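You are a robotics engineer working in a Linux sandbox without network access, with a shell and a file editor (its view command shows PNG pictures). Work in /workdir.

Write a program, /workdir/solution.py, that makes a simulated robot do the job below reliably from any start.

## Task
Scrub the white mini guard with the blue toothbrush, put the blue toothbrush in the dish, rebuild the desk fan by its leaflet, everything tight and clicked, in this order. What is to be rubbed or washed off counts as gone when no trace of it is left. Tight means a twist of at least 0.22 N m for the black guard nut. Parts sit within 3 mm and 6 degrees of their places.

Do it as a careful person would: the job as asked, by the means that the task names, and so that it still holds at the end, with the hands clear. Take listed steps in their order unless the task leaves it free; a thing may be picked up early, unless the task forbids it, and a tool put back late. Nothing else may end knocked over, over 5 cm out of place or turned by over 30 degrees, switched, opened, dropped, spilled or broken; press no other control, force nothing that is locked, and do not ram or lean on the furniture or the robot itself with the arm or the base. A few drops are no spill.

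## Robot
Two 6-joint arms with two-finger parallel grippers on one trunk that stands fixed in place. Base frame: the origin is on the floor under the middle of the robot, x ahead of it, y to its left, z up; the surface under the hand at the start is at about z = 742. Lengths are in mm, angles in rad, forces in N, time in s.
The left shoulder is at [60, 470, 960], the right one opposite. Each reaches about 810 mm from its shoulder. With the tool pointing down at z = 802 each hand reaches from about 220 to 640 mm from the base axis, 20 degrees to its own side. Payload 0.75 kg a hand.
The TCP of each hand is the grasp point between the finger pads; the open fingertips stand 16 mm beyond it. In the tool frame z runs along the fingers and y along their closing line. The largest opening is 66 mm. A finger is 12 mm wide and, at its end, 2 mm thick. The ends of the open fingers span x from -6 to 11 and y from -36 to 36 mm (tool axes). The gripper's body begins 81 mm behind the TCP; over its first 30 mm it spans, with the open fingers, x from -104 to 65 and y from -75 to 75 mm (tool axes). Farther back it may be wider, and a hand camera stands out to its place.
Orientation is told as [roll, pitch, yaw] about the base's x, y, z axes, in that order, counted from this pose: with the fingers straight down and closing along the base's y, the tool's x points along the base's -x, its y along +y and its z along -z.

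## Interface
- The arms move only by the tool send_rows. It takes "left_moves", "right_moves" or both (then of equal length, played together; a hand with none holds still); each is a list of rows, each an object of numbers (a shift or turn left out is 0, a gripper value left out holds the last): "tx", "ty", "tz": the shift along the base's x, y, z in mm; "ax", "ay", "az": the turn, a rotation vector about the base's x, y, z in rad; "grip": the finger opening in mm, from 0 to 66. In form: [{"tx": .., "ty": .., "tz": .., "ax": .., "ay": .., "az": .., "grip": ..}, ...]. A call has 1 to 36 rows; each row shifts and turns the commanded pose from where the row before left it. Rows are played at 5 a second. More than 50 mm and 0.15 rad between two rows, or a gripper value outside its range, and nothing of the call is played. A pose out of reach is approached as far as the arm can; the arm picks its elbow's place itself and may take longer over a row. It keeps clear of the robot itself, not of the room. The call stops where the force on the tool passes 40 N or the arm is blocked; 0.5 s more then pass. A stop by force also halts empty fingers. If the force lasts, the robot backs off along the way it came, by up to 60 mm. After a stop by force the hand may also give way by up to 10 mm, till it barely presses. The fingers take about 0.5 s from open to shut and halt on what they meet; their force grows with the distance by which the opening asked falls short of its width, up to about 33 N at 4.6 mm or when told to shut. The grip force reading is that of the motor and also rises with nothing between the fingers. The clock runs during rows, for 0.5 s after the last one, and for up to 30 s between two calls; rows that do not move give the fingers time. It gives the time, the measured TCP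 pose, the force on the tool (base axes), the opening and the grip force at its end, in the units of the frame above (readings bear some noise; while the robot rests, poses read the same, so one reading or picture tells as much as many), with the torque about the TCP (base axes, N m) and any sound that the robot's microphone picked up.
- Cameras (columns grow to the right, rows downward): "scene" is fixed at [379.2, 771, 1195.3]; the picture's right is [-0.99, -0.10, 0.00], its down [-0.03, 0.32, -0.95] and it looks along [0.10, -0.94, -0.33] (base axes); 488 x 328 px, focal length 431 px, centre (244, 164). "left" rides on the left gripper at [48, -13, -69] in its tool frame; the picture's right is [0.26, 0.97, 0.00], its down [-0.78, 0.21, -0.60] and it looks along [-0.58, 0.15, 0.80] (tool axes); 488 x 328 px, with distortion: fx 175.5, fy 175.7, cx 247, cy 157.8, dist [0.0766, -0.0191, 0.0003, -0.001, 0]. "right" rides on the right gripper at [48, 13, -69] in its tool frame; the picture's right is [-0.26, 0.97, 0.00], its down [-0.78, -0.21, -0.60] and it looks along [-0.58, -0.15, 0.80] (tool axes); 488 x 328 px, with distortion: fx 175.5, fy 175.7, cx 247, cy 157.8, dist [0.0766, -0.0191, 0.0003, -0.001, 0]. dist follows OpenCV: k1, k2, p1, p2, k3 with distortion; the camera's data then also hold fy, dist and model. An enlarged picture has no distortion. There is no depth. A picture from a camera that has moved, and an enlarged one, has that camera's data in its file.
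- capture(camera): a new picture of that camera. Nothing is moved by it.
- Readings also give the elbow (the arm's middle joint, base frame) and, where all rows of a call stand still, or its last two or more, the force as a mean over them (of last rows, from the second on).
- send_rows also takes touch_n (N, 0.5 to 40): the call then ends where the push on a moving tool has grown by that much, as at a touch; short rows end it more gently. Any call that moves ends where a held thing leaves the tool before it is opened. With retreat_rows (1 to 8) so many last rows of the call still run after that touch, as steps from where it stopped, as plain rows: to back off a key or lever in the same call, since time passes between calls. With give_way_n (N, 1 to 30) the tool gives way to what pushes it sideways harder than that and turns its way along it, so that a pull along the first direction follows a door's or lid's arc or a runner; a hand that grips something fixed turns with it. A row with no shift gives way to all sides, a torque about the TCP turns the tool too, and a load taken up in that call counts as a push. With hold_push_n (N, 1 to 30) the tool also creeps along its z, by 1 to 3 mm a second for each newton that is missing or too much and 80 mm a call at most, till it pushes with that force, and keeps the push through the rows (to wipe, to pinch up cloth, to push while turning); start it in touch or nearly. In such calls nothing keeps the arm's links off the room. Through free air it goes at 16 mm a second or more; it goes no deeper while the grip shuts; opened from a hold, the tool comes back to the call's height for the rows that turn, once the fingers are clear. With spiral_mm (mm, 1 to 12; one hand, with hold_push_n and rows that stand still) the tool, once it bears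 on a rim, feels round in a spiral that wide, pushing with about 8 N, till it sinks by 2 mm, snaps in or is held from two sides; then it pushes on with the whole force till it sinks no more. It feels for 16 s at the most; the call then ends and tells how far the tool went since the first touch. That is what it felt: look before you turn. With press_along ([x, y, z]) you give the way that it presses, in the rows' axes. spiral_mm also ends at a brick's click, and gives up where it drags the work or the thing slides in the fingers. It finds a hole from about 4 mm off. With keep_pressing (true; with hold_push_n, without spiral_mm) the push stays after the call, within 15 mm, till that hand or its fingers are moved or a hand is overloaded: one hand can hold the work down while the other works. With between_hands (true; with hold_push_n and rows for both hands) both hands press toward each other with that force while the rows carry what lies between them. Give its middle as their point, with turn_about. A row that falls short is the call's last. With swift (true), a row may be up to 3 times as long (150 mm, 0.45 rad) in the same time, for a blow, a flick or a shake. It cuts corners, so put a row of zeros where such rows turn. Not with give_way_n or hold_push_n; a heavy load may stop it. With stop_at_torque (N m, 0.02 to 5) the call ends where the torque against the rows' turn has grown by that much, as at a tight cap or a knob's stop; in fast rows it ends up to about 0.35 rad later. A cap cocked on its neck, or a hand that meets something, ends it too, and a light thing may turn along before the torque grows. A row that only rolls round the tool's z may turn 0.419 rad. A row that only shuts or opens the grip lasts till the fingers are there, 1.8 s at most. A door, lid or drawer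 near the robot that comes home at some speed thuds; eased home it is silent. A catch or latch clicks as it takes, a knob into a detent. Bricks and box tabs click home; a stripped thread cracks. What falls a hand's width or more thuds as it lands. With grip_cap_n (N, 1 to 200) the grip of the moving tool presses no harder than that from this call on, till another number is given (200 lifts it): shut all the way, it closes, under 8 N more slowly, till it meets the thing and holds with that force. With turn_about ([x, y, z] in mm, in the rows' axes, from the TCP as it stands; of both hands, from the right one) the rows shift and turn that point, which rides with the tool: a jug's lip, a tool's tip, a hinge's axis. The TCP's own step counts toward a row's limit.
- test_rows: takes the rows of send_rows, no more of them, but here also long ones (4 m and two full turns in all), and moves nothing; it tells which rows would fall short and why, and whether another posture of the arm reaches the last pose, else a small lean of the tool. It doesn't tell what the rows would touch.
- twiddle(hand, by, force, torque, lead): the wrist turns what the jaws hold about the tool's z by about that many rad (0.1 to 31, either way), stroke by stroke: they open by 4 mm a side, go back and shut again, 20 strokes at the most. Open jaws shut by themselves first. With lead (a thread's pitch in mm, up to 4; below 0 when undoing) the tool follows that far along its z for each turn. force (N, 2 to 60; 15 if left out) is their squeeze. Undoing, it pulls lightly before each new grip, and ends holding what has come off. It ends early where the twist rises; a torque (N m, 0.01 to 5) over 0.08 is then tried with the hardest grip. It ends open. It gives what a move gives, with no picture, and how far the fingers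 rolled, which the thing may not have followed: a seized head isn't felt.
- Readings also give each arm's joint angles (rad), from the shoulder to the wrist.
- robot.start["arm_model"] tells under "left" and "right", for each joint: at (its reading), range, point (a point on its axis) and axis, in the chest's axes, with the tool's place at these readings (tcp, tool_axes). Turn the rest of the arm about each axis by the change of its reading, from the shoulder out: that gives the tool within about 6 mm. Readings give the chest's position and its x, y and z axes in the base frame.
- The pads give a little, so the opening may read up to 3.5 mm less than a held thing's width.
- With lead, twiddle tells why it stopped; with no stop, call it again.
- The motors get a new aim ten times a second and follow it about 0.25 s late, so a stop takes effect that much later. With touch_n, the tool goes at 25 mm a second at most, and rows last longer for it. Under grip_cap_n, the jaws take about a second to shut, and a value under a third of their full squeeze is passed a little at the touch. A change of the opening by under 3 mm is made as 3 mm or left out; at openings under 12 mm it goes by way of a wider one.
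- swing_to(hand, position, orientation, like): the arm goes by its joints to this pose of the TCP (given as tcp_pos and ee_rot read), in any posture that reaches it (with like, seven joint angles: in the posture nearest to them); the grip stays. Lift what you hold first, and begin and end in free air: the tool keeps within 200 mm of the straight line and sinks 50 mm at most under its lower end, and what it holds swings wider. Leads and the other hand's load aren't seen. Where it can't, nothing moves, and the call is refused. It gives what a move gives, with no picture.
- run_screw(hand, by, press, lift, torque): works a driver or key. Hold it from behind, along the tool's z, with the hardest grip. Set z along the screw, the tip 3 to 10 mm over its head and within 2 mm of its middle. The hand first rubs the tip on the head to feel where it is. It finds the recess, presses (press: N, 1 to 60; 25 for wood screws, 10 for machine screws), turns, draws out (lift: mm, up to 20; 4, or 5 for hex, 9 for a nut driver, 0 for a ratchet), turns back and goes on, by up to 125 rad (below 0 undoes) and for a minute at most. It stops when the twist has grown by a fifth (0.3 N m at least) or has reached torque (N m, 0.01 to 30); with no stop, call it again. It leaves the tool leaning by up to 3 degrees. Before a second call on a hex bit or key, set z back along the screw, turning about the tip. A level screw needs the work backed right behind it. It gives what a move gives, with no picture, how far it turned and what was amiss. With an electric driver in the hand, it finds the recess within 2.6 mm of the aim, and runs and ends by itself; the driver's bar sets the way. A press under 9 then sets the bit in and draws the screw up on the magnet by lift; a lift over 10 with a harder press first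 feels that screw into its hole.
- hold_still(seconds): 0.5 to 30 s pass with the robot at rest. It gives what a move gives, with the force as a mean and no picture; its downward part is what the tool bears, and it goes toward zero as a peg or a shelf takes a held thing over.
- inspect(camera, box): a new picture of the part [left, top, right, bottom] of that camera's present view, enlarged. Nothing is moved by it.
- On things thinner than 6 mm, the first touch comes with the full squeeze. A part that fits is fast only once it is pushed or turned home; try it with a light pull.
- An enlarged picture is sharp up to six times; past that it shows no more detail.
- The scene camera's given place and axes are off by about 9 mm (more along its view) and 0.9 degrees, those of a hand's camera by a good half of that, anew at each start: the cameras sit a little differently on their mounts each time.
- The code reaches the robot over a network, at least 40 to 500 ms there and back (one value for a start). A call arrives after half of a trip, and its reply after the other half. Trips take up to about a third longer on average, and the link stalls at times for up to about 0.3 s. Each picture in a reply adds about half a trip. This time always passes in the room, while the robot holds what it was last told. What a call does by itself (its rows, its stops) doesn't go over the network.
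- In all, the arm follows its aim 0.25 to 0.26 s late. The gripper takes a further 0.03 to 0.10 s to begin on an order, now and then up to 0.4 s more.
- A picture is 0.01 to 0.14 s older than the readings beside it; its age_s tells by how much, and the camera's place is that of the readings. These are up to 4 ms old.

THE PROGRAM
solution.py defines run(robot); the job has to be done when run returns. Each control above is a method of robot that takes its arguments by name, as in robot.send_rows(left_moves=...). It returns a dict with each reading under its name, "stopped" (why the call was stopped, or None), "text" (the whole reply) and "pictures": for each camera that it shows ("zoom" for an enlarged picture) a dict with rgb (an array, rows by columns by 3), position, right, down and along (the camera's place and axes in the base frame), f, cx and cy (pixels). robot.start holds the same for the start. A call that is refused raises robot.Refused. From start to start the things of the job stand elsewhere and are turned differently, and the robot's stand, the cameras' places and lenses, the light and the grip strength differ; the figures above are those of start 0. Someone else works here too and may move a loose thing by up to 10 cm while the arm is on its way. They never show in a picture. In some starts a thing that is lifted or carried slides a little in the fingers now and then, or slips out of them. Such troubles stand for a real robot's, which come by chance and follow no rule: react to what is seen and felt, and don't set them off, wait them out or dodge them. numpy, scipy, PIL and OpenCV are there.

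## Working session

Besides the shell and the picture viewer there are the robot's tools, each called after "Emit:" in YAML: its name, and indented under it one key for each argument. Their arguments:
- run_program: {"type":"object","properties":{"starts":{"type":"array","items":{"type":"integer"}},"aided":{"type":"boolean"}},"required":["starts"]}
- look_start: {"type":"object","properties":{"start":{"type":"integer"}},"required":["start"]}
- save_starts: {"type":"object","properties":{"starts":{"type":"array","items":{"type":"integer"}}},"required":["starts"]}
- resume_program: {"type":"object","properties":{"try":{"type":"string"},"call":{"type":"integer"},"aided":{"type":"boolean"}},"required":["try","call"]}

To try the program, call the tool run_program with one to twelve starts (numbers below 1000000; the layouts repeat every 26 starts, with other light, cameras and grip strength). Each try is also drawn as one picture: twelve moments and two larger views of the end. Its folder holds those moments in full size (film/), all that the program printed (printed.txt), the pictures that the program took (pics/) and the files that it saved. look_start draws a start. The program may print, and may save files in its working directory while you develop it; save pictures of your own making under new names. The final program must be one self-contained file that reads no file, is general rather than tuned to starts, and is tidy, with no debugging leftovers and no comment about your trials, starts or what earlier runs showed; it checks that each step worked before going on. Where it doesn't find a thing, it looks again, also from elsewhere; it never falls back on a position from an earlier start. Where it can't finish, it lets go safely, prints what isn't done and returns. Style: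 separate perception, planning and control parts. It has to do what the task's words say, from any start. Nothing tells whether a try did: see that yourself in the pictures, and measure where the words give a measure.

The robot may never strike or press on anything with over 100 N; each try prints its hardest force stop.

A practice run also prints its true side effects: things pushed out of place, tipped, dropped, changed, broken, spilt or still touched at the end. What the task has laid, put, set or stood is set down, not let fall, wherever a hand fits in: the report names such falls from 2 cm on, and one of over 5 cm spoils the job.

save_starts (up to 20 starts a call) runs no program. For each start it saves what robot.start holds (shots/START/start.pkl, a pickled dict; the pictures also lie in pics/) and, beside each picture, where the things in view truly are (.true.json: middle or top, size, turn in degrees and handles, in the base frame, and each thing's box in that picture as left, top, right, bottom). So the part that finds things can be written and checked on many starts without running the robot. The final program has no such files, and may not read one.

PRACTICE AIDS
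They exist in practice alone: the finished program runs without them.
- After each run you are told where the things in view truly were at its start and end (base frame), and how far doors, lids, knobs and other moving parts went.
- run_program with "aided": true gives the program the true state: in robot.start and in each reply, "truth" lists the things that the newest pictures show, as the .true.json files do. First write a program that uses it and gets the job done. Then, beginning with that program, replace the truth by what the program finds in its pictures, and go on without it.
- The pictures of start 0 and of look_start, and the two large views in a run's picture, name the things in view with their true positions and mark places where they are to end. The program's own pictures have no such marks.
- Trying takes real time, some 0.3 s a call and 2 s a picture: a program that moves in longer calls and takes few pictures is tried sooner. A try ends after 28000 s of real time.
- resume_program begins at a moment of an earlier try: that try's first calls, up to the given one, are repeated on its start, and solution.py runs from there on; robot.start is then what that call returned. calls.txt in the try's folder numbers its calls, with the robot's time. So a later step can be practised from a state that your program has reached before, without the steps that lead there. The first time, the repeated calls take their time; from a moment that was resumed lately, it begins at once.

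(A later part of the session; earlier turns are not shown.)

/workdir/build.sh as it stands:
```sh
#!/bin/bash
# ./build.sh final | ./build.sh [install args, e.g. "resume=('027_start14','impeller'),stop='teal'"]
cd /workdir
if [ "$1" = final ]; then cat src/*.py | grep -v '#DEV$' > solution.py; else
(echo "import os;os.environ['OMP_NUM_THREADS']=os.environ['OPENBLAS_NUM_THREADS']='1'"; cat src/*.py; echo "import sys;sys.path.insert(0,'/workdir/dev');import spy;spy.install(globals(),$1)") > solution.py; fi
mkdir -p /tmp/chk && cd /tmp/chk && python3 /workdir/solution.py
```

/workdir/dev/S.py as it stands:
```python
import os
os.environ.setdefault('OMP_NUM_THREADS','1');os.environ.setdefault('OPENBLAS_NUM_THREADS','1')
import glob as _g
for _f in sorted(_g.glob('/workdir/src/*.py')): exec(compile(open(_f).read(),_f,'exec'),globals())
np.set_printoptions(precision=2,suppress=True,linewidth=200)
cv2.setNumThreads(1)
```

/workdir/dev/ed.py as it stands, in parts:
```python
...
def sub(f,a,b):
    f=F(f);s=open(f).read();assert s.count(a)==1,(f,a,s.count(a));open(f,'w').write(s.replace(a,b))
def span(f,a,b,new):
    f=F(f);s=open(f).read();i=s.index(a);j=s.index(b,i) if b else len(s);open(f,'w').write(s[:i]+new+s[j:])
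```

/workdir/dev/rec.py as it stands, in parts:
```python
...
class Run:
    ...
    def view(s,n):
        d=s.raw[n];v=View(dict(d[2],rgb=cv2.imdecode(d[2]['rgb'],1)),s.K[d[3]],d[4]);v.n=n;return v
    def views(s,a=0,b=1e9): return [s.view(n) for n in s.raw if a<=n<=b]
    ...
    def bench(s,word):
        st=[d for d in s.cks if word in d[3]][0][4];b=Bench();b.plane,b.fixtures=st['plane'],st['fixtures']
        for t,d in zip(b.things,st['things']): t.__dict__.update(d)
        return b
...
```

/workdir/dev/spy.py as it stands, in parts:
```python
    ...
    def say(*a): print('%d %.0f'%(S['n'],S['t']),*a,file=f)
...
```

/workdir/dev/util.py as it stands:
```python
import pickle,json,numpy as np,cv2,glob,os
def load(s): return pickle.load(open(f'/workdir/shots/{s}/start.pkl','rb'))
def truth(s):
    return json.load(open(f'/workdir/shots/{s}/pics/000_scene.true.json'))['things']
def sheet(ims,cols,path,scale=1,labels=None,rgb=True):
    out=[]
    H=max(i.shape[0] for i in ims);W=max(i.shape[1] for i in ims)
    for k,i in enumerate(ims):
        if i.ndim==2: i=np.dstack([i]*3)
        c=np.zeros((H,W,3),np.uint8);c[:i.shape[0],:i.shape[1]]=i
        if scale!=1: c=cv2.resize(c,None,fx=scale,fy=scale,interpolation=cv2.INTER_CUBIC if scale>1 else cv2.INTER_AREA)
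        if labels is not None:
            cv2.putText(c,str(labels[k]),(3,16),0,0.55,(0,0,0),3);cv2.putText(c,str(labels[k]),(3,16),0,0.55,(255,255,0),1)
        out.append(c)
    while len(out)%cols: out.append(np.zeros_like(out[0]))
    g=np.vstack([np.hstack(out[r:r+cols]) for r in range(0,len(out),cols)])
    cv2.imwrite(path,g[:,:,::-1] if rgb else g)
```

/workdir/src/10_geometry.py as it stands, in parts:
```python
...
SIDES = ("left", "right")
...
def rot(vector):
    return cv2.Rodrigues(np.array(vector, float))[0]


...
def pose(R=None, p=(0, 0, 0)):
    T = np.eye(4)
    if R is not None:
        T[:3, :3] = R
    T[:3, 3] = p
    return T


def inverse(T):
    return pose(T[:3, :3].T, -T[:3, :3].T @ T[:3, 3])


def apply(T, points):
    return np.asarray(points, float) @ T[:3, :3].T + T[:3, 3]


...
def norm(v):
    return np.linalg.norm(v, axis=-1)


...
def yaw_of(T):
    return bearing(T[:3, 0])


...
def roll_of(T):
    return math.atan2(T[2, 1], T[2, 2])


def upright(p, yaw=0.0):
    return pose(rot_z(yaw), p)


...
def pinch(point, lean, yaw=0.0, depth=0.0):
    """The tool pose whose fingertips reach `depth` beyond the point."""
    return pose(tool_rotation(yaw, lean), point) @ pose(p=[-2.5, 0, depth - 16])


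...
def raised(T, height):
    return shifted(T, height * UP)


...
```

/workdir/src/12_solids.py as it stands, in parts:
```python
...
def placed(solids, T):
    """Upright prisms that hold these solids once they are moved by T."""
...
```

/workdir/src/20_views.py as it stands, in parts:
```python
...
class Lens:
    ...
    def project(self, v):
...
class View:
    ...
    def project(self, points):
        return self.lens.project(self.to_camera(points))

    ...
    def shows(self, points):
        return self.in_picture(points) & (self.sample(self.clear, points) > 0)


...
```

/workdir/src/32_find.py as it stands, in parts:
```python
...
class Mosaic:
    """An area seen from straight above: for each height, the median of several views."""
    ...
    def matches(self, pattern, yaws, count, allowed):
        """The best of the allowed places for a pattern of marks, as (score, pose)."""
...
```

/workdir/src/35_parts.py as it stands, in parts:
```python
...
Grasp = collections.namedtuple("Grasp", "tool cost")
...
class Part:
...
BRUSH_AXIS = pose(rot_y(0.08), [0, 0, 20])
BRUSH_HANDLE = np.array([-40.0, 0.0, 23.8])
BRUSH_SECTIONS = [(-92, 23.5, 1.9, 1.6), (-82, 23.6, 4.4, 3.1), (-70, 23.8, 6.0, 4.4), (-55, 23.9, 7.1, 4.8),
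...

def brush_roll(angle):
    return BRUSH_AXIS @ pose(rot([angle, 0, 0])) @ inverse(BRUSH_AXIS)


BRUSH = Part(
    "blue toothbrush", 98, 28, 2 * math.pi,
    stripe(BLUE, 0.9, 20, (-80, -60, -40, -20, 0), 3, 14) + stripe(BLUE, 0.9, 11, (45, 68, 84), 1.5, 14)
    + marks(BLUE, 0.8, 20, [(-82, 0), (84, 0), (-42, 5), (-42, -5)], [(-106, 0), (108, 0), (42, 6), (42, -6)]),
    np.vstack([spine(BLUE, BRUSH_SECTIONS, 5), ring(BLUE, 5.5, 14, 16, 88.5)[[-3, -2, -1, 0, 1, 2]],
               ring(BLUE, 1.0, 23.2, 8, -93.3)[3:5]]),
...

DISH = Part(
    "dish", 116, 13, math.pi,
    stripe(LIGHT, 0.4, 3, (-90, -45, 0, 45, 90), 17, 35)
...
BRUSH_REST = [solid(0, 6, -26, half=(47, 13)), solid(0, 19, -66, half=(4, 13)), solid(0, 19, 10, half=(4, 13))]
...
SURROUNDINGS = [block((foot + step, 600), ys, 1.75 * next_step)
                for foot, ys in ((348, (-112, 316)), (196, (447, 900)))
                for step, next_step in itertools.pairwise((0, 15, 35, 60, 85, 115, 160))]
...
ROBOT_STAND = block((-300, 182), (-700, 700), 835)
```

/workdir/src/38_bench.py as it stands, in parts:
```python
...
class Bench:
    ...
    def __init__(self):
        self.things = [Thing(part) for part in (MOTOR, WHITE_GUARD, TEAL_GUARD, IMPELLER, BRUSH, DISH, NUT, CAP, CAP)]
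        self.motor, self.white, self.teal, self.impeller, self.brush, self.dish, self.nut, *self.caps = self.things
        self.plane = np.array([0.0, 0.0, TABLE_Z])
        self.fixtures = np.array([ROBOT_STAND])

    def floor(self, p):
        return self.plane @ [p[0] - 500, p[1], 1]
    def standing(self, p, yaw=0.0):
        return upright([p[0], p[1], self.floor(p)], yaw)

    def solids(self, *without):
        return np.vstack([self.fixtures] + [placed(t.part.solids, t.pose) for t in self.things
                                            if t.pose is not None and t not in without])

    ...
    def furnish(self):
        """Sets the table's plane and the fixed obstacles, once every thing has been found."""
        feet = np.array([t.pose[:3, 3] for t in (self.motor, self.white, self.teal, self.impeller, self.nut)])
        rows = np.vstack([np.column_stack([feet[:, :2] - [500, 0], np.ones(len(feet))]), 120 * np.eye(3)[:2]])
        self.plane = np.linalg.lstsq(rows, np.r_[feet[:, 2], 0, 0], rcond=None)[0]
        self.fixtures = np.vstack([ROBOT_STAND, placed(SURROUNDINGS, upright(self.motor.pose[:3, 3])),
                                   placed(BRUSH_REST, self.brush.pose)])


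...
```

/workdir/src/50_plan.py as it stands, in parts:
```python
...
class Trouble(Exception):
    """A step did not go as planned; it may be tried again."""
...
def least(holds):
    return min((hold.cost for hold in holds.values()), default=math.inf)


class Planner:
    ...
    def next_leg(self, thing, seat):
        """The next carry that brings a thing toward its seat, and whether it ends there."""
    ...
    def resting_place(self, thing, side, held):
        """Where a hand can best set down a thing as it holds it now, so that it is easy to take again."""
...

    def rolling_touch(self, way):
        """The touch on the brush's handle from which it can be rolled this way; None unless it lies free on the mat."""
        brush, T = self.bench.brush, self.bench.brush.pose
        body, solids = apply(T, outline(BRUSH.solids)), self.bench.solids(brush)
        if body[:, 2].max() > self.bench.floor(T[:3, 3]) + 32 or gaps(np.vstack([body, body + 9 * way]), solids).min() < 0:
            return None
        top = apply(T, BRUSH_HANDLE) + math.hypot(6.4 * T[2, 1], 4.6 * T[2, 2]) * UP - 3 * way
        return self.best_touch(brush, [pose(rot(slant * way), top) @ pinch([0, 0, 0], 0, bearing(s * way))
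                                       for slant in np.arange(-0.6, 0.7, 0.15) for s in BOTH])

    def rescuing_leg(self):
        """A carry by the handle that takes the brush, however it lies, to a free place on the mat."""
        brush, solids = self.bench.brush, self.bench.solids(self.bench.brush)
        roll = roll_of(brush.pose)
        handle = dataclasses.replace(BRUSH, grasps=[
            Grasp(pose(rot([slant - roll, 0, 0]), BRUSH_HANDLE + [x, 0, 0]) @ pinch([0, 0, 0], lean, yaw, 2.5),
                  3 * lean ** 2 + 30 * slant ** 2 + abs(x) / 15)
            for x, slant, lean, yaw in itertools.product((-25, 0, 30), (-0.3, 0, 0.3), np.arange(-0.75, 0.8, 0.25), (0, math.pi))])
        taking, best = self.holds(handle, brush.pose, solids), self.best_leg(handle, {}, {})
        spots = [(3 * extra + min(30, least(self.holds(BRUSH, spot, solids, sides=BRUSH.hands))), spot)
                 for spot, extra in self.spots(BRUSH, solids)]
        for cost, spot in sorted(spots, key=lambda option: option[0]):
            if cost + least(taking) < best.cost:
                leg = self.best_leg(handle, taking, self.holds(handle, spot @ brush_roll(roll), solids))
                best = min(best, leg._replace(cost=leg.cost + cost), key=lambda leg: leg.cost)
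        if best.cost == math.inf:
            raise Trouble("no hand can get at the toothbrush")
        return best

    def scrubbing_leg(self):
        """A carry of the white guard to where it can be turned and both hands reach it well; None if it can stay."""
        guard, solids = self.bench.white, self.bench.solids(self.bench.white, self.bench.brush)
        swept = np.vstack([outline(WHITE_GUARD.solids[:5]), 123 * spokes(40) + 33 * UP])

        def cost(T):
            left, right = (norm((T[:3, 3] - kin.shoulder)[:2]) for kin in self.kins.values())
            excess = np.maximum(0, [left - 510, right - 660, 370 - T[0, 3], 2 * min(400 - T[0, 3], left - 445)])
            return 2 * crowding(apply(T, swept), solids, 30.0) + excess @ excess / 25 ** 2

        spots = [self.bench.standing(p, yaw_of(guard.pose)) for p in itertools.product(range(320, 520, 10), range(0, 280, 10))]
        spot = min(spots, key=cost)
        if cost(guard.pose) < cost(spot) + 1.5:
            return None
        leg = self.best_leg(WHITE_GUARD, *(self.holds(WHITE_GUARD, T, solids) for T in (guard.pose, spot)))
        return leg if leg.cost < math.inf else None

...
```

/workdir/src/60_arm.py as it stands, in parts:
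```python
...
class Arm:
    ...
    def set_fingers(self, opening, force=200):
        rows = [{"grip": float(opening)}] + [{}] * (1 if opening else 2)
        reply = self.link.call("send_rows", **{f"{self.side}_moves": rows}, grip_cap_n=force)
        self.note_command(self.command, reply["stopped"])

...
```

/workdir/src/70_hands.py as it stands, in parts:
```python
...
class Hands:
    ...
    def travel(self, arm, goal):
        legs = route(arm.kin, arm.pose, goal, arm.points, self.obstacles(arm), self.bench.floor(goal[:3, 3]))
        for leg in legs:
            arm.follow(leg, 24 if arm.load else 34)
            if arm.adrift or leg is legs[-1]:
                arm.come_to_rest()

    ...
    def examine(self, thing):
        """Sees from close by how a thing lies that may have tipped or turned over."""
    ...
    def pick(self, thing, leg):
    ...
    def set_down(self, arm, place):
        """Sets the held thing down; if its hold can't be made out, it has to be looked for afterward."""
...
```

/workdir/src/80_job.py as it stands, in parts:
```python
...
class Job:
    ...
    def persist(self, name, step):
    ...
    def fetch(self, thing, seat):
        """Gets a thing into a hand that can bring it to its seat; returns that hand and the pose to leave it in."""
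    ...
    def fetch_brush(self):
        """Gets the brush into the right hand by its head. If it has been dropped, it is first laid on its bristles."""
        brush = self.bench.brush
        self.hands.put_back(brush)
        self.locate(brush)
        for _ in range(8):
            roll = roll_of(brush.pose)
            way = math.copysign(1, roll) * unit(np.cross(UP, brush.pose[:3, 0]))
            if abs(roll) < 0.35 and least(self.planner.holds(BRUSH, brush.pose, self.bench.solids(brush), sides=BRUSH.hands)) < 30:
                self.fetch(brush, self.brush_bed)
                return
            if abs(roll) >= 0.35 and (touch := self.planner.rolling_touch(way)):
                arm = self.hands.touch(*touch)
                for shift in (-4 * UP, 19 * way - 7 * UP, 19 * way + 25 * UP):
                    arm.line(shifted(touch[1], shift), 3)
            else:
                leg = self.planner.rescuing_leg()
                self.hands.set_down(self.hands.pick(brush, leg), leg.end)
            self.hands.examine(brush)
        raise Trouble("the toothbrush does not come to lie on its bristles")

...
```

```bash
cd /workdir && cat dev/spy.py && cat dev/rec.py | head -60 && python3 -c "
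import json
d=json.load(open('shots/0/pics/000_scene.true.json'))
print(json.dumps(d)[:3000])"; ls runs | tail -20
```

```text
"""dev-only tracing: trace.txt, fit overlays (fits/), views.pkl (jpeg), checkpoints (ck.pkl)"""
import pickle,time,os,sys,glob,json,numpy as np,cv2,math,traceback
np.set_printoptions(precision=1,suppress=True,linewidth=200)
def install(G,resume=None,stop=None,exp=None,troubles=4):
    cv2.setNumThreads(1)
    S=dict(n=0,t=0,job=None,fit=0,depth=0);f=open('trace.txt','w',buffering=1);os.makedirs('fits',exist_ok=True);data=open('data.pkl','wb')
    def say(*a): print('%d %.0f'%(S['n'],S['t']),*a,file=f)
    def dump(*a): pickle.dump(a,data);data.flush()
    def pr(*a):
        say('!!',*a);S['tr']=S.get('tr',0)+1
        if S['tr']>=troubles and not exp: raise SystemExit
    G['print']=pr;G['say']=say
    six=lambda d:' '.join('%.1f'%x for x in d[:3])+' /'+' '.join('%.0f'%(x*1e3) for x in d[3:])
    call0=G['Link'].call
    def call(self,name,**k):
        r=call0(self,name,**k);S['n']+=1;S['t']=r.get('time',S['t'])
        if r.get('stopped') or r.get('heard'): say('**',name,r.get('stopped'),r.get('heard'))
        if name=='send_rows' and S['job']: dump('rows',S['n'],k,{x:y for x,y in r.items() if x not in('text','pictures','truth')},{h:a.command for h,a in S['job'].hands.arms.items()})
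        return r
    def state(job):
        b=job.bench;ix=lambda t:None if t is None else b.things.index(t)
        return dict(things=[{k:v for k,v in t.__dict__.items() if k!='part'} for t in b.things],plane=b.plane,fixtures=b.fixtures,dusty=job.dusty_level,
             gauged={(s,ix(t)):v for (s,t),v in job.gauged.items()},arms={h:(a.kin.joint_error,a.kin.mount_error,a.command,a.lead,ix(a.load),a.grasp) for h,a in job.hands.arms.items()})
    G['Link'].call=call
    v0=G['View'].__init__
    def vinit(self,p,kin,op):
        v0(self,p,kin,op);self.n=S['n'];dump('view',S['n'],dict(p,rgb=cv2.imencode('.png',self.rgb)[1]),kin.sign,op)
    G['View'].__init__=vinit
    fit0=G['fit_edges'];parts=[p for p in G.values() if isinstance(p,G['Part'])]
    def fit(E,T,V,fr,reach=8.):
        r=fit0(E,T,V,fr,reach);nm=next((p.name for p in parts if p.edges is E),'?');who=sys._getframe(2).f_code.co_name
        dump('fit',S['n'],nm,T,[v.n for v in V],fr,reach,r.pose,r.share,who)
        if sys._getframe(1).f_code.co_name!='fit_loosely' or fr[2,2]==3: say('  fit',nm.split()[0],who,'%.2f/%.1f'%r[1:],'at',r.pose[:3,3],'d',six(G['difference'](r.pose,T)))
        return r
    G['fit_edges']=fit
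    def wrap(owner,name,before=None,after=None):
        g=G[name] if owner is None else getattr(G[owner],name);static=owner and isinstance(G[owner].__dict__[name],staticmethod)
        def w(*a,**k):
            if before: before(*a,**k)
            n=S['n'];r=g(*a,**k);S['used']=S['n']-n
            if after: after(r,*a,**k)
            return r
        if owner is None: G[name]=w
        else: setattr(G[owner],name,staticmethod(w) if static else w)
    def cal(r,V,K): say('cal %.2f'%r,*[np.r_[k.joint_error*1e3,k.mount_error[:3]] for k in K]);dump('cal',[(k.sign,k.joint_error,k.mount_error) for k in K])
    wrap(None,'calibrate',after=cal)
    wrap(None,'dustiness',after=lambda r,*a:say('  dust',''.join('?' if x!=x else '%x'%min(15,round(x*100)) for x in r)))
    wrap('Hands','pick',lambda s,t,l:say('pick',t.part.name,l.side,'cost %.0f lean %.2f'%(l.cost,math.acos(-(l.start@l.grasp.tool)[2,2])),l.start[:3,3],'->',l.end[:3,3]))
    wrap('Hands','take',after=lambda r,s,a,*x:say('  took',a.opening))
    for n in('set_down','touch','turn_in_place','search','recover','fit_on'): wrap('Hands',n,lambda *a,n=n,**k:say(n))
    wrap('Hands','descend',after=lambda r,a,g,*x:say('  descend',r,six(G['difference'](a.pose,g)),a.reading('ft_force')))
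    wrap('Arm','settle',after=lambda r,a,T,tol=.6,tries=8:tol<1 and say('  settle',S['used'],six(G['difference'](a.pose,T))))
    wrap('Arm','relax',lambda a:say('  relax',sys._getframe(2).f_code.co_name,a.pose[:3,3],a.reading('ft_force'),a.reading('moment')[2]))
    def ck(job,name,step):
        say('=====',name,'cpu %.0f'%time.process_time());dump('ck',S['n'],S['t'],name,state(job))
        if stop and stop in name: raise SystemExit
    wrap('Job','persist',ck)
    def run(robot):
        if resume:
            D=records(resume[0]);c=[d for d in D if d[0]=='ck' and resume[1] in d[3]][0];st=c[4];S['n']=c[1]
            robot.start['pictures']=[d for d in D if d[0]=='start'][0][1]
        dump('start',robot.start['pictures'])
        job=S['job']=G['Job'](robot)
        if resume:
            b=job.bench;b.plane,b.fixtures,job.dusty_level=st['plane'],st['fixtures'],st['dusty']
            for t,d in zip(b.things,st['things']): t.__dict__.update(d)
            job.gauged={(s,b.things[i]):v for (s,i),v in st['gauged'].items()}
            for h,a in job.hands.arms.items():
                a.kin.joint_error,a.kin.mount_error,a.command,a.lead,i,a.grasp=st['arms'][h];a.load=None if i is None else b.things[i]
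            cal(0,0,[a.kin for a in job.hands.arms.values()]);steps=job.steps();i=[n for n,_ in steps].index(c[3]);job.steps=lambda:steps[i:];job.left.pause();[a.anchor() for a in job.hands.arms.values()]
        try:
            if exp: exec(compile(open('/workdir/dev/'+exp).read(),exp,'exec'),dict(G,job=job,S=S,D=D if resume else None,six=six))
            else: job.run()
        except SystemExit: pass
        except Exception: say('CRASH',traceback.format_exc(-3));print('CRASH')
    G['run']=run
def records(run):
    f=open(glob.glob(f'/workdir/runs/{run}*/data.pkl')[0] if not os.path.exists(f'/workdir/runs/{run}') else f'/workdir/runs/{run}/data.pkl','rb');D=[]
    while True:
        try: D.append(pickle.load(f))
        except Exception: return D
"""load a dev run: R=Run('027_start14'); R.views {n:View}; R.fits; R.rows; R.show(ns)"""
from S import *
from util import *
from logs import draw,top,side,ortho,groups,tri
import spy,sys
PARTS={p.name:p for p in list(globals().values()) if isinstance(p,Part)}
class Run:
    def __init__(s,run):
        s.D=D=spy.records(run);s.K=K={1:Kinematics('right'),-1:Kinematics('left')}
        for d in D:
            if d[0]=='cal':
                for g,a,b in d[1]: K[g].joint_error,K[g].mount_error=a,b
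        s.raw={d[1]:d for d in D if d[0]=='view'};s.fits=[d for d in D if d[0]=='fit'];s.rows={d[1]:d for d in D if d[0]=='rows'};s.cks=[d for d in D if d[0]=='ck']
    def view(s,n):
        d=s.raw[n];v=View(dict(d[2],rgb=cv2.imdecode(d[2]['rgb'],1)),s.K[d[3]],d[4]);v.n=n;return v
    def views(s,a=0,b=1e9): return [s.view(n) for n in s.raw if a<=n<=b]
    def tool(s,n,h):
        r=s.rows[n][3];k=s.K[1 if h=='right' else -1]
        return k.forward(k.joints(pose(Rotation.from_euler('xyz',r[h+'_ee_rot']).as_matrix()@TOOL_DOWN,r[h+'_tcp_pos']))+k.joint_error)
    def cmd(s,n,h):
        k=s.K[1 if h=='right' else -1];T=s.rows[n][4][h]
        for r in s.rows[n][2].get(h+'_moves',[]): T=nudged(T,np.array([r.get(x,0) for x in('tx','ty','tz','ax','ay','az')],float))
        return k.forward(k.joints(T)+k.joint_error)
    def bench(s,word):
        st=[d for d in s.cks if word in d[3]][0][4];b=Bench();b.plane,b.fixtures=st['plane'],st['fixtures']
        for t,d in zip(b.things,st['things']): t.__dict__.update(d)
        return b
    def show(s,ns,cols=4,w=360,path='/workdir/v/a.png'):
        ims=[];L=[]
        for n in ns:
            F=[f for f in s.fits if f[1]==n and len(f[4])<6]
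            f=max(F,key=lambda f:f[8]) if F else None
            for m in (f[4] if f else [n]):
                v=s.view(m);k=w/max(v.rgb.shape[1],v.rgb.shape[0]*1.25)
                ims.append(draw(v,PARTS[f[2]].edges,f[7],k) if f and f[2] in PARTS else cv2.resize(v.rgb,None,fx=k,fy=k,interpolation=cv2.INTER_AREA));L.append(f'{m}'+(' %.2f'%f[8] if f else ''))
        sheet(ims,min(cols,len(ims)),path,labels=L)
if __name__=='__main__':
    Run(sys.argv[1]).show([int(a) for a in sys.argv[2:]],w=int(os.environ.get('W',360)),cols=int(os.environ.get('C',4)))
{"time_s": 0.0, "things": [{"name": "blue toothbrush", "centre": [476.0, -334.0, 759.0], "size": [190.0, 12.0, 27.0], "yaw": -175.0, "tilt": 180, "foot_top_z": [745.0, 772.0], "box": [214, 177, 283, 187]}, {"name": "white mini guard", "centre": [397.0, 80.0, 769.0], "size": [212.0, 244.0, 54.0], "yaw": -89.0, "tilt": 0, "foot_top_z": [742.0, 796.0], "box": [205, 228, 340, 298]}, {"name": "dish", "top": [325.0, -221.0, 746.0], "size": [219.0, 54.0], "yaw": -90.0}, {"name": "teal front guard", "centre": [675.0, -211.0, 765.0], "size": [212.0, 244.0, 47.0], "yaw": -180.0, "tilt": 0, "foot_top_z": [741.0, 788.0], "box": [125, 182, 208, 225]}, {"name": "black guard nut", "centre": [682.0, 174.0, 749.0], "size": [42.0, 42.0, 14.0], "yaw": -88.0, "tilt": 0, "foot_top_z": [742.0, 756.0], "box": [89, 282, 115, 304]}, {"name": "yellow impeller", "centre": [648.0, 53.0, 762.0], "size": [147.0, 148.0, 40.0], "yaw": 84.0, "tilt": 0, "foot_top_z": [742.0, 782.0], "box": [107, 229, 184, 274]}, {"name": "orange rim cap", "centre": [534.0, -99.0, 750.0], "size": [16.0, 16.0, 16.0], "yaw": -162.0, "tilt": 0, "foot_top_z": [742.0, 758.0], "box": [210, 218, 217, 227]}, {"name": "orange rim cap", "centre": [442.0, -86.0, 750.0], "size": [16.0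, 16.0, 16.0], "yaw": -86.0, "tilt": 0, "foot_top_z": [742.0, 758.0], "box": [250, 222, 257, 231]}, {"name": "dish", "centre": [325.0, -221.0, 748.0], "size": [225.0, 60.0, 13.0], "yaw": -90.0, "tilt": 0, "foot_top_z": [742.0, 755.0], "box": [292, 184, 320, 227]}, {"name": "yellow shaft cap", "centre": [368.0, 251.0, 753.0], "size": [15.0, 15.0, 23.0], "yaw": 90.0, "tilt": 0, "foot_top_z": [742.0, 765.0]}, {"name": "brass thumb nut", "centre": [315.0, 250.0, 749.0], "size": [18.0, 18.0, 14.0], "yaw": 90.0, "tilt": 0, "foot_top_z": [742.0, 756.0]}, {"name": "white thermal fuse", "centre": [368.0, 306.0, 754.0], "size": [14.0, 22.0, 24.0], "yaw": -90.0, "tilt": 0, "foot_top_z": [742.0, 766.0]}, {"name": "front motor shield", "centre": [450.0, 281.0, 756.0], "size": [80.0, 80.0, 29.0], "yaw": -90.0, "tilt": 0, "foot_top_z": [742.0, 771.0], "box": [204, 320, 258, 328]}, {"name": "brass thumb nut", "centre": [315.0, 302.0, 749.0], "size": [18.0, 18.0, 14.0], "yaw": 90.0, "tilt": 0, "foot_top_z": [742.0, 756.0]}, {"name": "rotor", "centre": [565.0, 271.0, 820.0], "size": [45.0, 45.0, 135.0], "yaw": 90.0, "tilt": 0, "foot_top_z": [753.0, 888.0], "box": [133, 253, 166, 327]}, {"name": "brush rest", "centre": [447.0, -336.0, 752.0], "size": [26.0, 100.0, 20.0], "yaw": -85.0, "tilt": 0, "foot_top_z": [742.0, 762.0]}]}
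044_start41
045_start41
046_start55
046_start56
046_start57
046_start59
046_start60
046_start72
047_start56
048_start56
049_start56
050_start79
050_start81
050_start82
050_start85
050_start95
050_start99
051_start79
052_start79
053_start79
```

```bash
cd /workdir && cat dev/ed.py dev/sm.py dev/tr.sh dev/dryall.sh; grep -n "=====\|examined\|POSE" runs/053_start79/trace.txt | head -30; grep -n inspect runs/053_start79/trace.txt | head -12
```

```text
import glob
def F(k): return glob.glob(f'/workdir/src/{k}*.py')[0] if str(k).isdigit() else '/workdir/'+k
def sub(f,a,b):
    f=F(f);s=open(f).read();assert s.count(a)==1,(f,a,s.count(a));open(f,'w').write(s.replace(a,b))
def span(f,a,b,new):
    f=F(f);s=open(f).read();i=s.index(a);j=s.index(b,i) if b else len(s);open(f,'w').write(s[:i]+new+s[j:])
"""summary of runs: steps, troubles, stops"""
import sys,glob,re
for f in sorted(glob.glob(f'/workdir/runs/{sys.argv[1]}*/trace.txt')):
    L=open(f).read().split('\n');print('#',f.split('/')[-2],'L%d'%(int(f.split('start')[1].split('/')[0])%26),'rubs',sum('   rub' in l for l in L),'holds',sum('turn_in_place' in l for l in L),'steps',*[l.split()[0] for l in L if '=====' in l])
    for i,l in enumerate(L):
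        if 'CRASH' in l: print('\n'.join(L[i:])[-700:])
        elif '!!' in l or '**' in l and 'None snap' not in l and 'torque grew' not in l:
            l=re.sub(r'Trying to (\w+)[^:]*:',r'\1:',l).replace('; the commanded pose is now the measured one','').replace('send_rows ','').replace('stopped in ','').replace(' (the readings are from after the stop)','').replace(' the ',' ').replace(' None','')
            print('  ',l[:110])
# tr.sh RUN n1 n2
awk -v a=$2 -v b=$3 '$1>=a && $1<=b' /workdir/runs/$1/trace.txt | awk '{k=$1" "$3" "$4" "$5; if(k==p && $3=="fit"){c++} else {if(c)print "   (+"c" fits)"; c=0; print}; p=k}' | sed 's/  */ /g; s/\[ /[/g' | cut -c1-140
cd /workdir/dev; python3 dry.py $1 $(seq 0 12) > /tmp/a 2>&1 & python3 dry.py $1 $(seq 13 25) >/tmp/b 2>&1; wait; cat /tmp/a /tmp/b
15:117 154    examined blue toothbrush 0.97 [ 622.6 -262.2  730.5] yaw 3.11 roll -0.00 tilt 0.11
18:132 173 POSE 0.7 -0.7 1.7 /0 -4 -4 [-0.1, 0.5, 2.0]
19:133 176 POSE -1.0 -9.7 1.6 /4 -13 13 [1.3, 2.7, 2.5]
25:142 193    examined blue toothbrush 0.95 [ 622.5 -262.5  730.4] yaw 3.11 roll -0.00 tilt 0.11
28:155 210 POSE 2.0 -0.1 1.2 /5 -9 0 [-0.4, -0.4, 6.2]
29:156 213 POSE 4.9 14.2 1.7 /3 -14 -7 [-2.5, -2.4, 4.3]
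35:165 229    examined blue toothbrush 0.98 [ 622.5 -262.1  730.5] yaw 3.11 roll 0.00 tilt 0.12
38:174 243 POSE 1.5 0.3 1.4 /4 -5 -2 [-3.1, -1.3, 2.0]
39:175 245 POSE 5.6 10.9 1.2 /-1 -10 -11 [-4.8, -3.2, 5.2]
45:184 262    examined blue toothbrush 0.97 [ 622.6 -261.7  729.8] yaw 3.11 roll 0.00 tilt 0.11
48:192 274 POSE 1.3 0.2 1.7 /2 -9 -2 [0.9, 0.4, 5.3]
49:193 276 POSE 5.5 9.6 1.4 /1 -13 -10 [-5.0, -2.9, 5.2]
55:202 294    examined blue toothbrush 0.97 [ 623.3 -261.2  730.7] yaw 3.12 roll 0.00 tilt 0.12
58:216 312 POSE 1.6 0.1 0.8 /2 -11 2 [-0.3, 1.0, 7.6]
59:217 314 POSE 0.9 -8.5 0.7 /13 -16 15 [3.7, 2.8, 1.9]
65:226 331    examined blue toothbrush 0.97 [ 623.1 -261.2  730.1] yaw 3.11 roll 0.00 tilt 0.11
68:239 348 POSE 0.5 0.7 1.7 /0 -6 -1 [-5.8, -2.0, 3.7]
69:240 350 POSE -0.2 -8.3 1.4 /7 -17 11 [4.5, 3.7, 0.8]
75:249 367    examined blue toothbrush 0.98 [ 623.3 -261.6  730.7] yaw 3.11 roll 0.00 tilt 0.12
```

```bash
cd /workdir/dev && cat > /tmp/a.py <<'E'
from rec import *
R=Run('050_start85')
b=R.bench('scrub');T=b.brush.pose
P=apply(T,[[-67,0,19],[9,0,19]])
c=[]
for n in R.raw:
    if n<100: continue
    v=R.view(n)
    if v.shows(P[None]).all():
        px=v.project(P) if hasattr(v,'project') else None
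        c.append((norm(px[0]-px[1]),n,px))
c.sort(key=lambda x:-x[0]);print([(round(a),n) for a,n,_ in c[:8]])
ims=[]
for a,n,px in c[:4]:
    v=R.view(n);m=px.mean(0);r=a*0.9
    M=np.array([[200/r,0,200-m[0]*200/r],[0,200/r,200-m[1]*200/r]])
    ims.append(cv2.warpAffine(v.rgb,M,(400,400),flags=cv2.INTER_CUBIC))
sheet(ims,4,'/workdir/v/a.png')
E
python3 - < /tmp/a.py; sed -n 1,90p ../src/20_views.py
```

```text
[(123, 487), (121, 482), (106, 814), (101, 385), (99, 479), (99, 946), (93, 531), (92, 694)]
# ======================================================================
# Perception: pictures and self-calibration
# ======================================================================

class Lens:
    """Maps between rays in a camera's frame and pixel indices."""

    def __init__(self, picture):
        self.focal = np.array([picture["f"], picture.get("fy", picture["f"])], float)
        self.centre = np.array([picture["cx"], picture["cy"]], float) - 0.5
        self.dist = np.array(picture["dist"], float) if picture.get("dist") is not None else None
        self.size = np.array(picture["rgb"].shape[1::-1])

    def project(self, v):
        n = v[..., :2] / np.maximum(v[..., 2:], 1e-3)
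        if self.dist is not None:
            k1, k2, p1, p2, _ = self.dist
            x, y = np.clip(n[..., 0], -3, 3), np.clip(n[..., 1], -3, 3)
            r2 = np.minimum(x * x + y * y, 3.5)
            n = n * (1 + k1 * r2 + k2 * r2 * r2)[..., None] + np.stack(
                [2 * p1 * x * y + p2 * (r2 + 2 * x * x), p1 * (r2 + 2 * y * y) + 2 * p2 * x * y], -1)
        return n * self.focal + self.centre

    def rays(self, pixels):
        n = (np.asarray(pixels, float).reshape(-1, 2) - self.centre) / self.focal
        if self.dist is not None and len(n):
            n = cv2.undistortPointsIter(n[:, None], np.eye(3), self.dist, None, None, (3, 50, 1e-9))[:, 0]
        return np.column_stack([n, np.ones(len(n))])


def finger_planes():
    """The faces of a hull round one finger, its pad lying in the tool's plane y = 0."""
    sections = [(17, -5, 9, 4), (0, -10, 14, 12), (-44, -28, 28, 26), (-62, -28, 28, 30)]
    return ConvexHull([(x, y, z) for z, back, front, thick in sections
                       for x in (back, front) for y in (-0.5, thick)]).equations


FINGER_PLANES = finger_planes()


class View:
    """A hand camera's picture, placed by the calibrated kinematics of its arm."""

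    def __init__(self, picture, kin, opening):
        self.rgb = np.ascontiguousarray(picture["rgb"], np.uint8)
        self.lens = Lens(picture)
        self.kin = kin
        self.opening = opening
        u, _, vt = np.linalg.svd(np.array([picture["right"], picture["down"], picture["along"]], float).T)
        self.read_joints = kin.joints(pose(u @ vt, picture["position"]) @ inverse(kin.nominal_mount))
        self.place()

    def place(self, reading_noise=0.0):
        self.joints = self.read_joints + self.kin.joint_error + reading_noise
        self.tool = self.kin.forward(self.joints)
        self.camera = self.tool @ self.kin.mount
        self.eye = self.camera[:3, 3]

    def to_camera(self, points):
        return (np.asarray(points, float) - self.eye) @ self.camera[:3, :3]

    def project(self, points):
        return self.lens.project(self.to_camera(points))

    def directions(self, pixels):
        return unit(self.lens.rays(pixels) @ self.camera[:3, :3].T)

    def on_level(self, pixels, z):
        """Where the rays through these pixels meet the height z."""
        d = self.directions(pixels)
        return self.eye + d * ((z - self.eye[2]) / np.minimum(d[:, 2:], -1e-3))

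    def behind_fingers(self, points):
        """Which of these points the hand's own fingers hide."""
        eye, ends = self.kin.mount[:3, 3], apply(inverse(self.tool), points)
        hidden = np.zeros(ends.shape[:-1], bool)
        for sign in (1, -1):
            normals = FINGER_PLANES[:, :3] * [1, sign, 1]
            outside = normals @ eye + FINGER_PLANES[:, 3] - FINGER_PLANES[:, 1] * self.opening / 2
            rate = (ends - eye) @ normals.T
            crossing = -outside / np.where(np.abs(rate) < 1e-9, 1e-9, rate)
            hidden |= np.where(rate < 0, crossing, 0).max(-1) < np.where(rate >= 0, crossing, 1).min(-1)
        return hidden

    def clear(self):
        """Mask of the pixels that show something other than the fingers."""
        width, height = self.lens.size
        pixels = np.stack(np.meshgrid(np.linspace(0, width - 1, width // 4), np.linspace(0, height - 1, height // 4)), -1)
        hidden = self.behind_fingers(self.eye + 500 * self.directions(pixels)).reshape(pixels.shape[:2])
```

View /workdir/v/a.png

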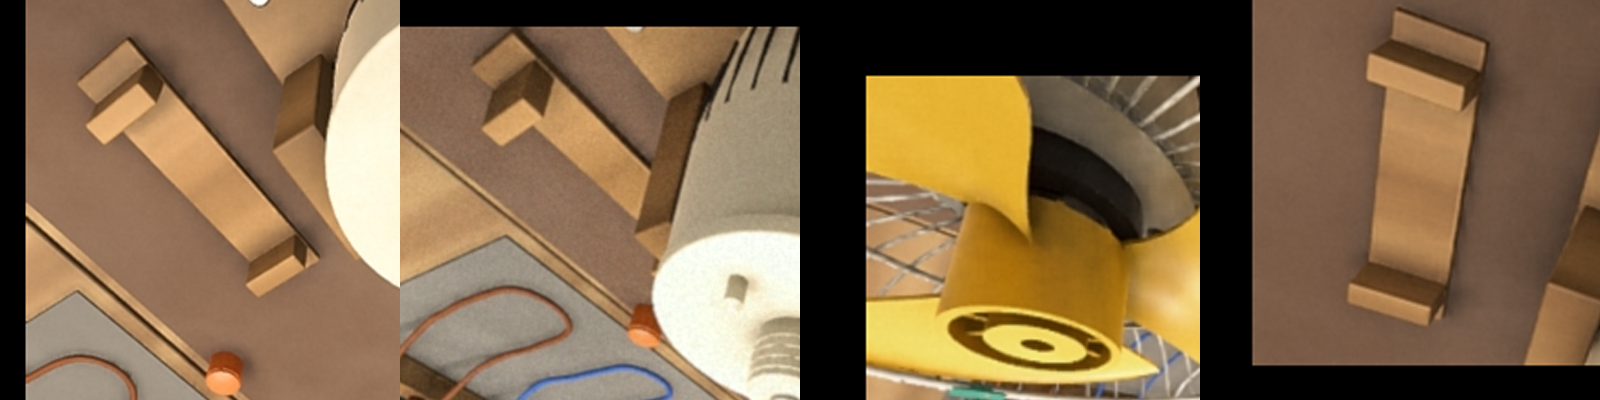

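```bash
cd /workdir/dev && cp -r ../src ../old/src_053 && cat > /tmp/e.py <<'E'
from ed import *
span(50,'    def rolling_touch','    def scrubbing_leg','''    def rescuing_leg(self):
        """A carry by the handle that brings the brush, however it lies, toward its rest.

        There its head hangs free and rolls it onto its bristles; the hand slants to give that a start.
        """
        brush, roll = self.bench.brush, roll_of(self.bench.brush.pose)
        by_handle = dataclasses.replace(brush, part=rolled_brush(roll))
        for slant in (0.8, 0.6, 0.3, 0.0):
            with contextlib.suppress(Trouble):
                seat = self.bench.brush_rest @ brush_roll(roll - np.clip(roll, -slant, slant), HANDLE_AXIS)
                return self.next_leg(by_handle, raised(seat, 2))[0]
        raise Trouble("no hand can get at the toothbrush")

''')
sub(35,'BRUSH_HANDLE = np.array([-40.0, 0.0, 23.8])','HANDLE_AXIS = pose(p=[0, 0, 23.8])')
sub(35,'''def brush_roll(angle):
    return BRUSH_AXIS @ pose(rot([angle, 0, 0])) @ inverse(BRUSH_AXIS)''','''def brush_roll(angle, axis=BRUSH_AXIS):
    return axis @ pose(rot([angle, 0, 0])) @ inverse(axis)''')
sub(35,'''
DISH = Part(''','''

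def rolled_brush(roll):
    """The brush as a part that lies rolled by this angle and is carried by its handle."""
    grasps = [Grasp(HANDLE_AXIS @ pose(rot([slant - roll, 0, 0])) @ pinch([x, 0, 0], lean, yaw, 2.5),
                    3 * lean ** 2 + 30 * slant ** 2 + abs(x + 30) / 15)
              for x, slant, lean, yaw in itertools.product((-48, -30, -10), (-0.3, 0, 0.3), np.arange(-0.75, 0.8, 0.25), (0, math.pi))]
    return dataclasses.replace(BRUSH, grasps=grasps, hands=SIDES, lying=BRUSH.lying @ brush_roll(roll))


DISH = Part(''')
sub(38,'''        self.fixtures = np.array([ROBOT_STAND])
''','''        self.fixtures = np.array([ROBOT_STAND])
        self.brush_rest = None
''')
sub(38,'''        self.fixtures = np.vstack([ROBOT_STAND, placed(SURROUNDINGS, upright(self.motor.pose[:3, 3])),
                                   placed(BRUSH_REST, self.brush.pose)])''','''        self.brush_rest = self.brush.pose
        self.fixtures = np.vstack([ROBOT_STAND, placed(SURROUNDINGS, upright(self.motor.pose[:3, 3])),
                                   placed(BRUSH_REST, self.brush_rest)])''')
span(80,'        for _ in range(8):\n            roll','        raise Trouble("the toothbrush does not come','''        for _ in range(6):
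            holds = self.planner.holds(BRUSH, brush.pose, self.bench.solids(brush), sides=BRUSH.hands)
            if abs(roll_of(brush.pose)) < 0.35 and least(holds) < 30:
                self.fetch(brush, self.brush_bed)
                return
            leg = self.planner.rescuing_leg()
            self.hands.set_down(self.hands.pick(brush, leg), leg.end)
            self.hands.examine(brush)
''')
sub('dev/spy.py',"return dict(things=","return dict(rest=b.brush_rest,things=")
sub('dev/spy.py',"            job.gauged={","            b.brush_rest=st.get('rest',b.brush.pose)\n            job.gauged={")
E
python3 - < /tmp/e.py
cat > e1.py <<'E'
h=job.hands;b=job.bench;br=b.brush;arm=job.right
import time
for k,(z,sl) in enumerate(((200,0),(60,.7),(120,-.7),(200,.4),(150,-.3))):
    if not job.persist('fetch',job.fetch_brush): break
    P=job.planner.resting_place(br,'right',arm.grasp)
    h.travel(arm,raised(P@brush_roll(sl)@arm.grasp,z));arm.set_fingers(30);br.pose=P;br.lost=True;arm.load=None;say('DROPPED',z,sl,P[:3,3])
job.persist('fetch',job.fetch_brush)
E
cd .. && ./build.sh "resume=('050_start79','scrub'),exp='e1.py'" && cd dev && cat > /tmp/a.py <<'E'
from rec import *
import time
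R=Run('050_start79');b=R.bench('scrub');b.brush_rest=b.brush.pose;print(b.brush.pose[:3,3],yaw_of(b.brush.pose))
P=Planner(b,{'left':R.K[-1],'right':R.K[1]})
for yaw in (3.1,2,1,0):
  for roll in (0,1.57,-1.57,3.1):
    b.brush.pose=b.standing([622,-262],yaw)@BRUSH.lying@brush_roll(roll);t=time.time()
    try: l=P.rescuing_leg();print(yaw,roll,l.side,'%.0f'%l.cost,l.end[:3,3].round(),'%.2f'%roll_of(l.end),'%.1fs'%(time.time()-t))
    except Trouble as e: print(yaw,roll,e,'%.1fs'%(time.time()-t))
E
python3 - < /tmp/a.py
```

```text
[ 478.7 -240.6  742.2] 0.02881683693805566
3.1 0 right 5 [ 479. -241.  744.] -0.00 0.0s
3.1 1.57 right 23 [ 309. -277.  753.] 1.57 2.8s
3.1 -1.57 right 5 [ 479. -257.  751.] -0.77 0.0s
3.1 3.1 right 26 [ 319. -261.  773.] 3.10 2.6s
2 0 right 6 [ 479. -241.  744.] -0.00 0.0s
2 1.57 right 26 [ 309. -277.  753.] 1.57 2.9s
2 -1.57 right 6 [ 479. -257.  751.] -0.77 0.0s
2 3.1 right 41 [ 382. -261.  773.] 3.10 2.6s
1 0 right 2 [ 479. -241.  744.] -0.00 0.0s
1 1.57 right 23 [ 309. -277.  753.] 1.57 2.8s
1 -1.57 right 4 [ 479. -257.  751.] -0.77 0.0s
1 3.1 right 27 [ 319. -261.  773.] 3.10 2.5s
0 0 right 1 [ 479. -241.  744.] -0.00 0.0s
0 1.57 right 17 [ 478. -224.  751.] 0.77 2.7s
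0 -1.57 right 3 [ 479. -257.  751.] -0.77 0.0s
0 3.1 right 17 [ 478. -223.  784.] 2.30 2.4s
```

```bash
cd /workdir && tail -1 solution.py
```

```text
import sys;sys.path.insert(0,'/workdir/dev');import spy;spy.install(globals(),resume=('050_start79','scrub'),exp='e1.py')
```

Emit:
resume_program:
  try: "050_start79"
  call: 76

```text
start 79: the program ran to its end; ended at 2108 s after 1556 calls; force stops 0; side effects: sf brush was dropped, not set down; picture: runs/054_start79/film.png
truly, at the start (base frame, mm): blue toothbrush middle [470.0, -243.0, 759.0], turned -178.0 degrees; white mini guard middle [409.0, 166.0, 769.0], turned -88.0 degrees; dish top [325.0, -121.0, 746.0], turned -90.0 degrees; teal front guard middle [675.0, -111.0, 765.0], turned -180.0 degrees; black guard nut middle [619.0, 303.0, 749.0], turned -3.0 degrees; yellow impeller middle [641.0, 184.0, 762.0], turned 90.0 degrees; orange rim cap middle [536.0, -181.0, 750.0], turned 6.0 degrees; orange rim cap middle [381.0, 24.0, 750.0], turned 11.0 degrees; dish middle [325.0, -121.0, 748.0], turned -90.0 degrees; stator middle [460.0, 751.0, 763.0], turned -90.0 degrees; brush rest middle [441.0, -244.0, 752.0], turned -88.0 degrees; blue bearing cover middle [380.0, 554.0, 754.0], turned 90.0 degrees; brass thumb nut middle [315.0, 506.0, 749.0], turned 90.0 degrees; rear motor frame middle [490.0, 566.0, 796.0], turned -90.0 degrees; black capacitor middle [377.0, 468.0, 757.0], turned -90.0 degrees; brass thumb nut middle [315.0, 454.0, 749.0], turned 90.0 degrees
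truly, at the end (base frame, mm): blue toothbrush middle [616.0, -297.0, 756.0], turned 8.0 degrees; white mini guard middle [409.0, 166.0, 769.0], turned -88.0 degrees; dish top [325.0, -121.0, 746.0], turned -90.0 degrees; teal front guard middle [675.0, -111.0, 765.0], turned -180.0 degrees; yellow impeller middle [641.0, 184.0, 762.0], turned 90.0 degrees; orange rim cap middle [536.0, -181.0, 750.0], turned 6.0 degrees; orange rim cap middle [381.0, 24.0, 750.0], turned 11.0 degrees; brass thumb nut middle [315.0, 402.0, 749.0], turned 90.0 degrees; black capacitor middle [377.0, 468.0, 757.0], turned -90.0 degrees; white thermal fuse middle [368.0, 406.0, 754.0], turned -90.0 degrees; brass thumb nut middle [315.0, 350.0, 749.0], turned 90.0 degrees; yellow shaft cap middle [368.0, 351.0, 753.0], turned 90.0 degrees; blue bearing cover middle [380.0, 554.0, 754.0], turned 90.0 degrees; brown plug middle [475.0, -479.0, 770.0], turned 90.0 degrees; front motor shield middle [450.0, 381.0, 756.0], turned -90.0 degrees; brown plug middle [511.0, -479.0, 770.0], turned 90.0 degrees
```

```bash
cd /workdir && grep -E "examined|DROPPED|pick|!!|\*\*|CRASH|took" runs/054_start79/trace.txt | sed 's/  */ /g; s/blue toothbrush//' | cut -c1-130 | head -90
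```

```text
79 89 pick  right cost 3 lean 0.03 [ 478.7 -240.6 742.2] -> [ 333.6 -119.8 736.4]
83 99 fit blue pick 1.00/1.0 at [ 479.3 -241.3 742.2] d 0.6 -0.6 -0.0 /0 0 3
90 108 took 10.9
95 122 ** send_rows None thud
95 122 DROPPED 200 0 [ 622.5 -259.7 731.3]
192 231 !! Trying to fetch: the  can't be found.
288 356 !! Trying to fetch: the  can't be found.
384 482 !! Trying to fetch: the  can't be found.
480 608 !! Trying to fetch: the  can't be found.
576 732 !! Trying to fetch: the  can't be found.
672 859 !! Trying to fetch: the  can't be found.
768 984 !! Trying to fetch: the  can't be found.
864 1110 !! Trying to fetch: the  can't be found.
960 1233 !! Trying to fetch: the  can't be found.
1056 1358 !! Trying to fetch: the  can't be found.
1152 1484 !! Trying to fetch: the  can't be found.
1248 1609 !! Trying to fetch: the  can't be found.
1344 1734 !! Trying to fetch: the  can't be found.
1440 1860 !! Trying to fetch: the  can't be found.
1536 1984 !! Trying to fetch: the  can't be found.
1632 2107 !! Trying to fetch: the  can't be found.
```

```bash
cd /workdir/dev && cat ../src/32_find.py && cat > /tmp/a.py <<'E'
from rec import *
R=Run('054_start79');b=Run('050_start79').bench('scrub')
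V=R.views(96,125);print([v.n for v in V])
wide=V[0:10:2];nar=V[1:10:2]
area=np.array([622,-260])+np.array([[-140],[140]])
for h in (0,25):
    m=Mosaic(wide,area[0]-178,area[1]+178,b.plane[2]+h,b.behind_motor)
    for s,g in m.matches(BRUSH.pattern,np.arange(0,6.28,6/98),4,functools.partial(inside,area)): print(h,'%.2f'%s,g[:3,3],'%.2f'%yaw_of(g))
sheet([cv2.resize(v.rgb,(480,323),interpolation=cv2.INTER_AREA) for v in nar[1:4]],3,'/workdir/v/a.png')
E
python3 - < /tmp/a.py; bash tr.sh 054_start79 95 192 | head
```

```text
# ======================================================================
# Perception: finding parts on the bench
# ======================================================================

def marks(tone, contrast, z, inside, outside):
    """Pairs of places at a height z, the tone being higher by the contrast at the first of each."""
    inside, outside = np.broadcast_arrays(np.array(inside, float)[..., :2], np.array(outside, float)[..., :2])
    return [(tuple(tone / contrast), z, a, b) for a, b in zip(inside, outside)]


def halo(tone, contrast, z, inside, outside, count=12):
    return marks(tone, contrast, z, inside * spokes(count), outside * spokes(count))


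def stripe(tone, contrast, z, xs, inside, outside):
    return marks(tone, contrast, z, [(x, s * inside) for x in xs for s in (1, -1)],
                 [(x, s * outside) for x in xs for s in (1, -1)])


class Mosaic:
    """An area seen from straight above: for each height, the median of several views."""

    CELL = 2.5

    def __init__(self, views, low, high, floor, hidden):
        self.views, self.floor, self.hidden = views, floor, hidden
        self.grid = np.stack(np.meshgrid(*(np.arange(a, b, self.CELL) for a, b in zip(low, high)), [0.0],
                                         indexing="ij"), -1)[:, :, 0]
        self.levels = {}
        self.gains = np.zeros((len(views), 1, 1, 3), np.float32)
        sparse_stack = self.stack(self.grid[::4, ::4] + floor * UP)
        for _ in range(3):
            excess = sparse_stack - self.gains - self.median(sparse_stack - self.gains)
            self.gains[:, 0, 0] += np.nan_to_num(self.median(excess.reshape(len(views), -1, 3).swapaxes(0, 1)))

    @staticmethod
    def median(stack):
        ordered, count = np.sort(stack, 0), np.isfinite(stack).sum(0, keepdims=True)
        return (np.take_along_axis(ordered, count // 2, 0) + np.take_along_axis(ordered, (count - 1) // 2, 0))[0] / 2

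    def stack(self, points):
        def colours(view):
            seen = view.shows(points) & (unit(view.eye - points)[..., 2] > 0.5) & ~self.hidden(view.eye, points)
            return np.where(seen[..., None], view.sample(view.log_colour, points), np.nan)

        return np.array([colours(view) for view in self.views])

    def level(self, z):
        if z not in self.levels:
            self.levels[z] = self.median(self.stack(self.grid + (self.floor + z) * UP) - self.gains)
        return self.levels[z]

    def matches(self, pattern, yaws, count, allowed):
        """The best of the allowed places for a pattern of marks, as (score, pose)."""
        rim = int(max(norm(p) for mark in pattern for p in mark[2:]) / self.CELL) + 2
        tones = {(tone, z): np.pad(self.level(z) @ np.float32(tone), rim, constant_values=np.nan)
                 for tone, z in {mark[:2] for mark in pattern}}
        rows, columns = self.grid.shape[:2]
        scores = np.zeros((len(yaws), rows, columns), np.float32)
        for score, yaw in zip(scores, yaws):
            for tone, z, *places in pattern:
                (i, j), (k, m) = np.rint(np.array(places) @ rot_z(yaw)[:2, :2].T / self.CELL).astype(int) + rim
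                contrast = tones[tone, z][i:i + rows, j:j + columns] - tones[tone, z][k:k + rows, m:m + columns]
                score += np.clip(cv2.patchNaNs(contrast, 0), -0.5, 1) / len(pattern)
        scores = ndimage.gaussian_filter(scores, 0.6, mode=("wrap", "nearest", "nearest"))
        best, found = np.where(allowed(self.grid), scores.max(0), -1), []
        for _ in range(count):
            i, j = np.unravel_index(best.argmax(), best.shape)
            found.append((float(best[i, j]), upright(self.grid[i, j] + self.floor * UP, yaws[scores[:, i, j].argmax()])))
            best[norm(self.grid - self.grid[i, j]) < 18] = -1
        return found


[99, 100, 103, 104, 107, 108, 111, 112, 115, 116, 120, 121, 122, 123, 125]
0 0.40 [ 594. -298.  741.] 0.12
0 0.40 [ 646.5 -290.5  741. ] -2.98
0 0.37 [ 614. -298.  741.] 0.12
0 0.36 [ 589. -398.  741.] 1.59
25 0.38 [ 546.5 -398.   766. ] -1.51
25 0.36 [ 581.5 -398.   766. ] -1.45
25 0.27 [ 581.5 -378.   766. ] -1.51
25 0.26 [ 494.  -395.5  766. ] -1.51
95 122 ** send_rows None thud
95 122 DROPPED 200 0 [622.5 -259.7 731.3]
95 122 ===== fetch cpu 2
95 122 search
192 231 !! Trying to fetch: the blue toothbrush can't be found.
192 231 recover
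192 231 search
```

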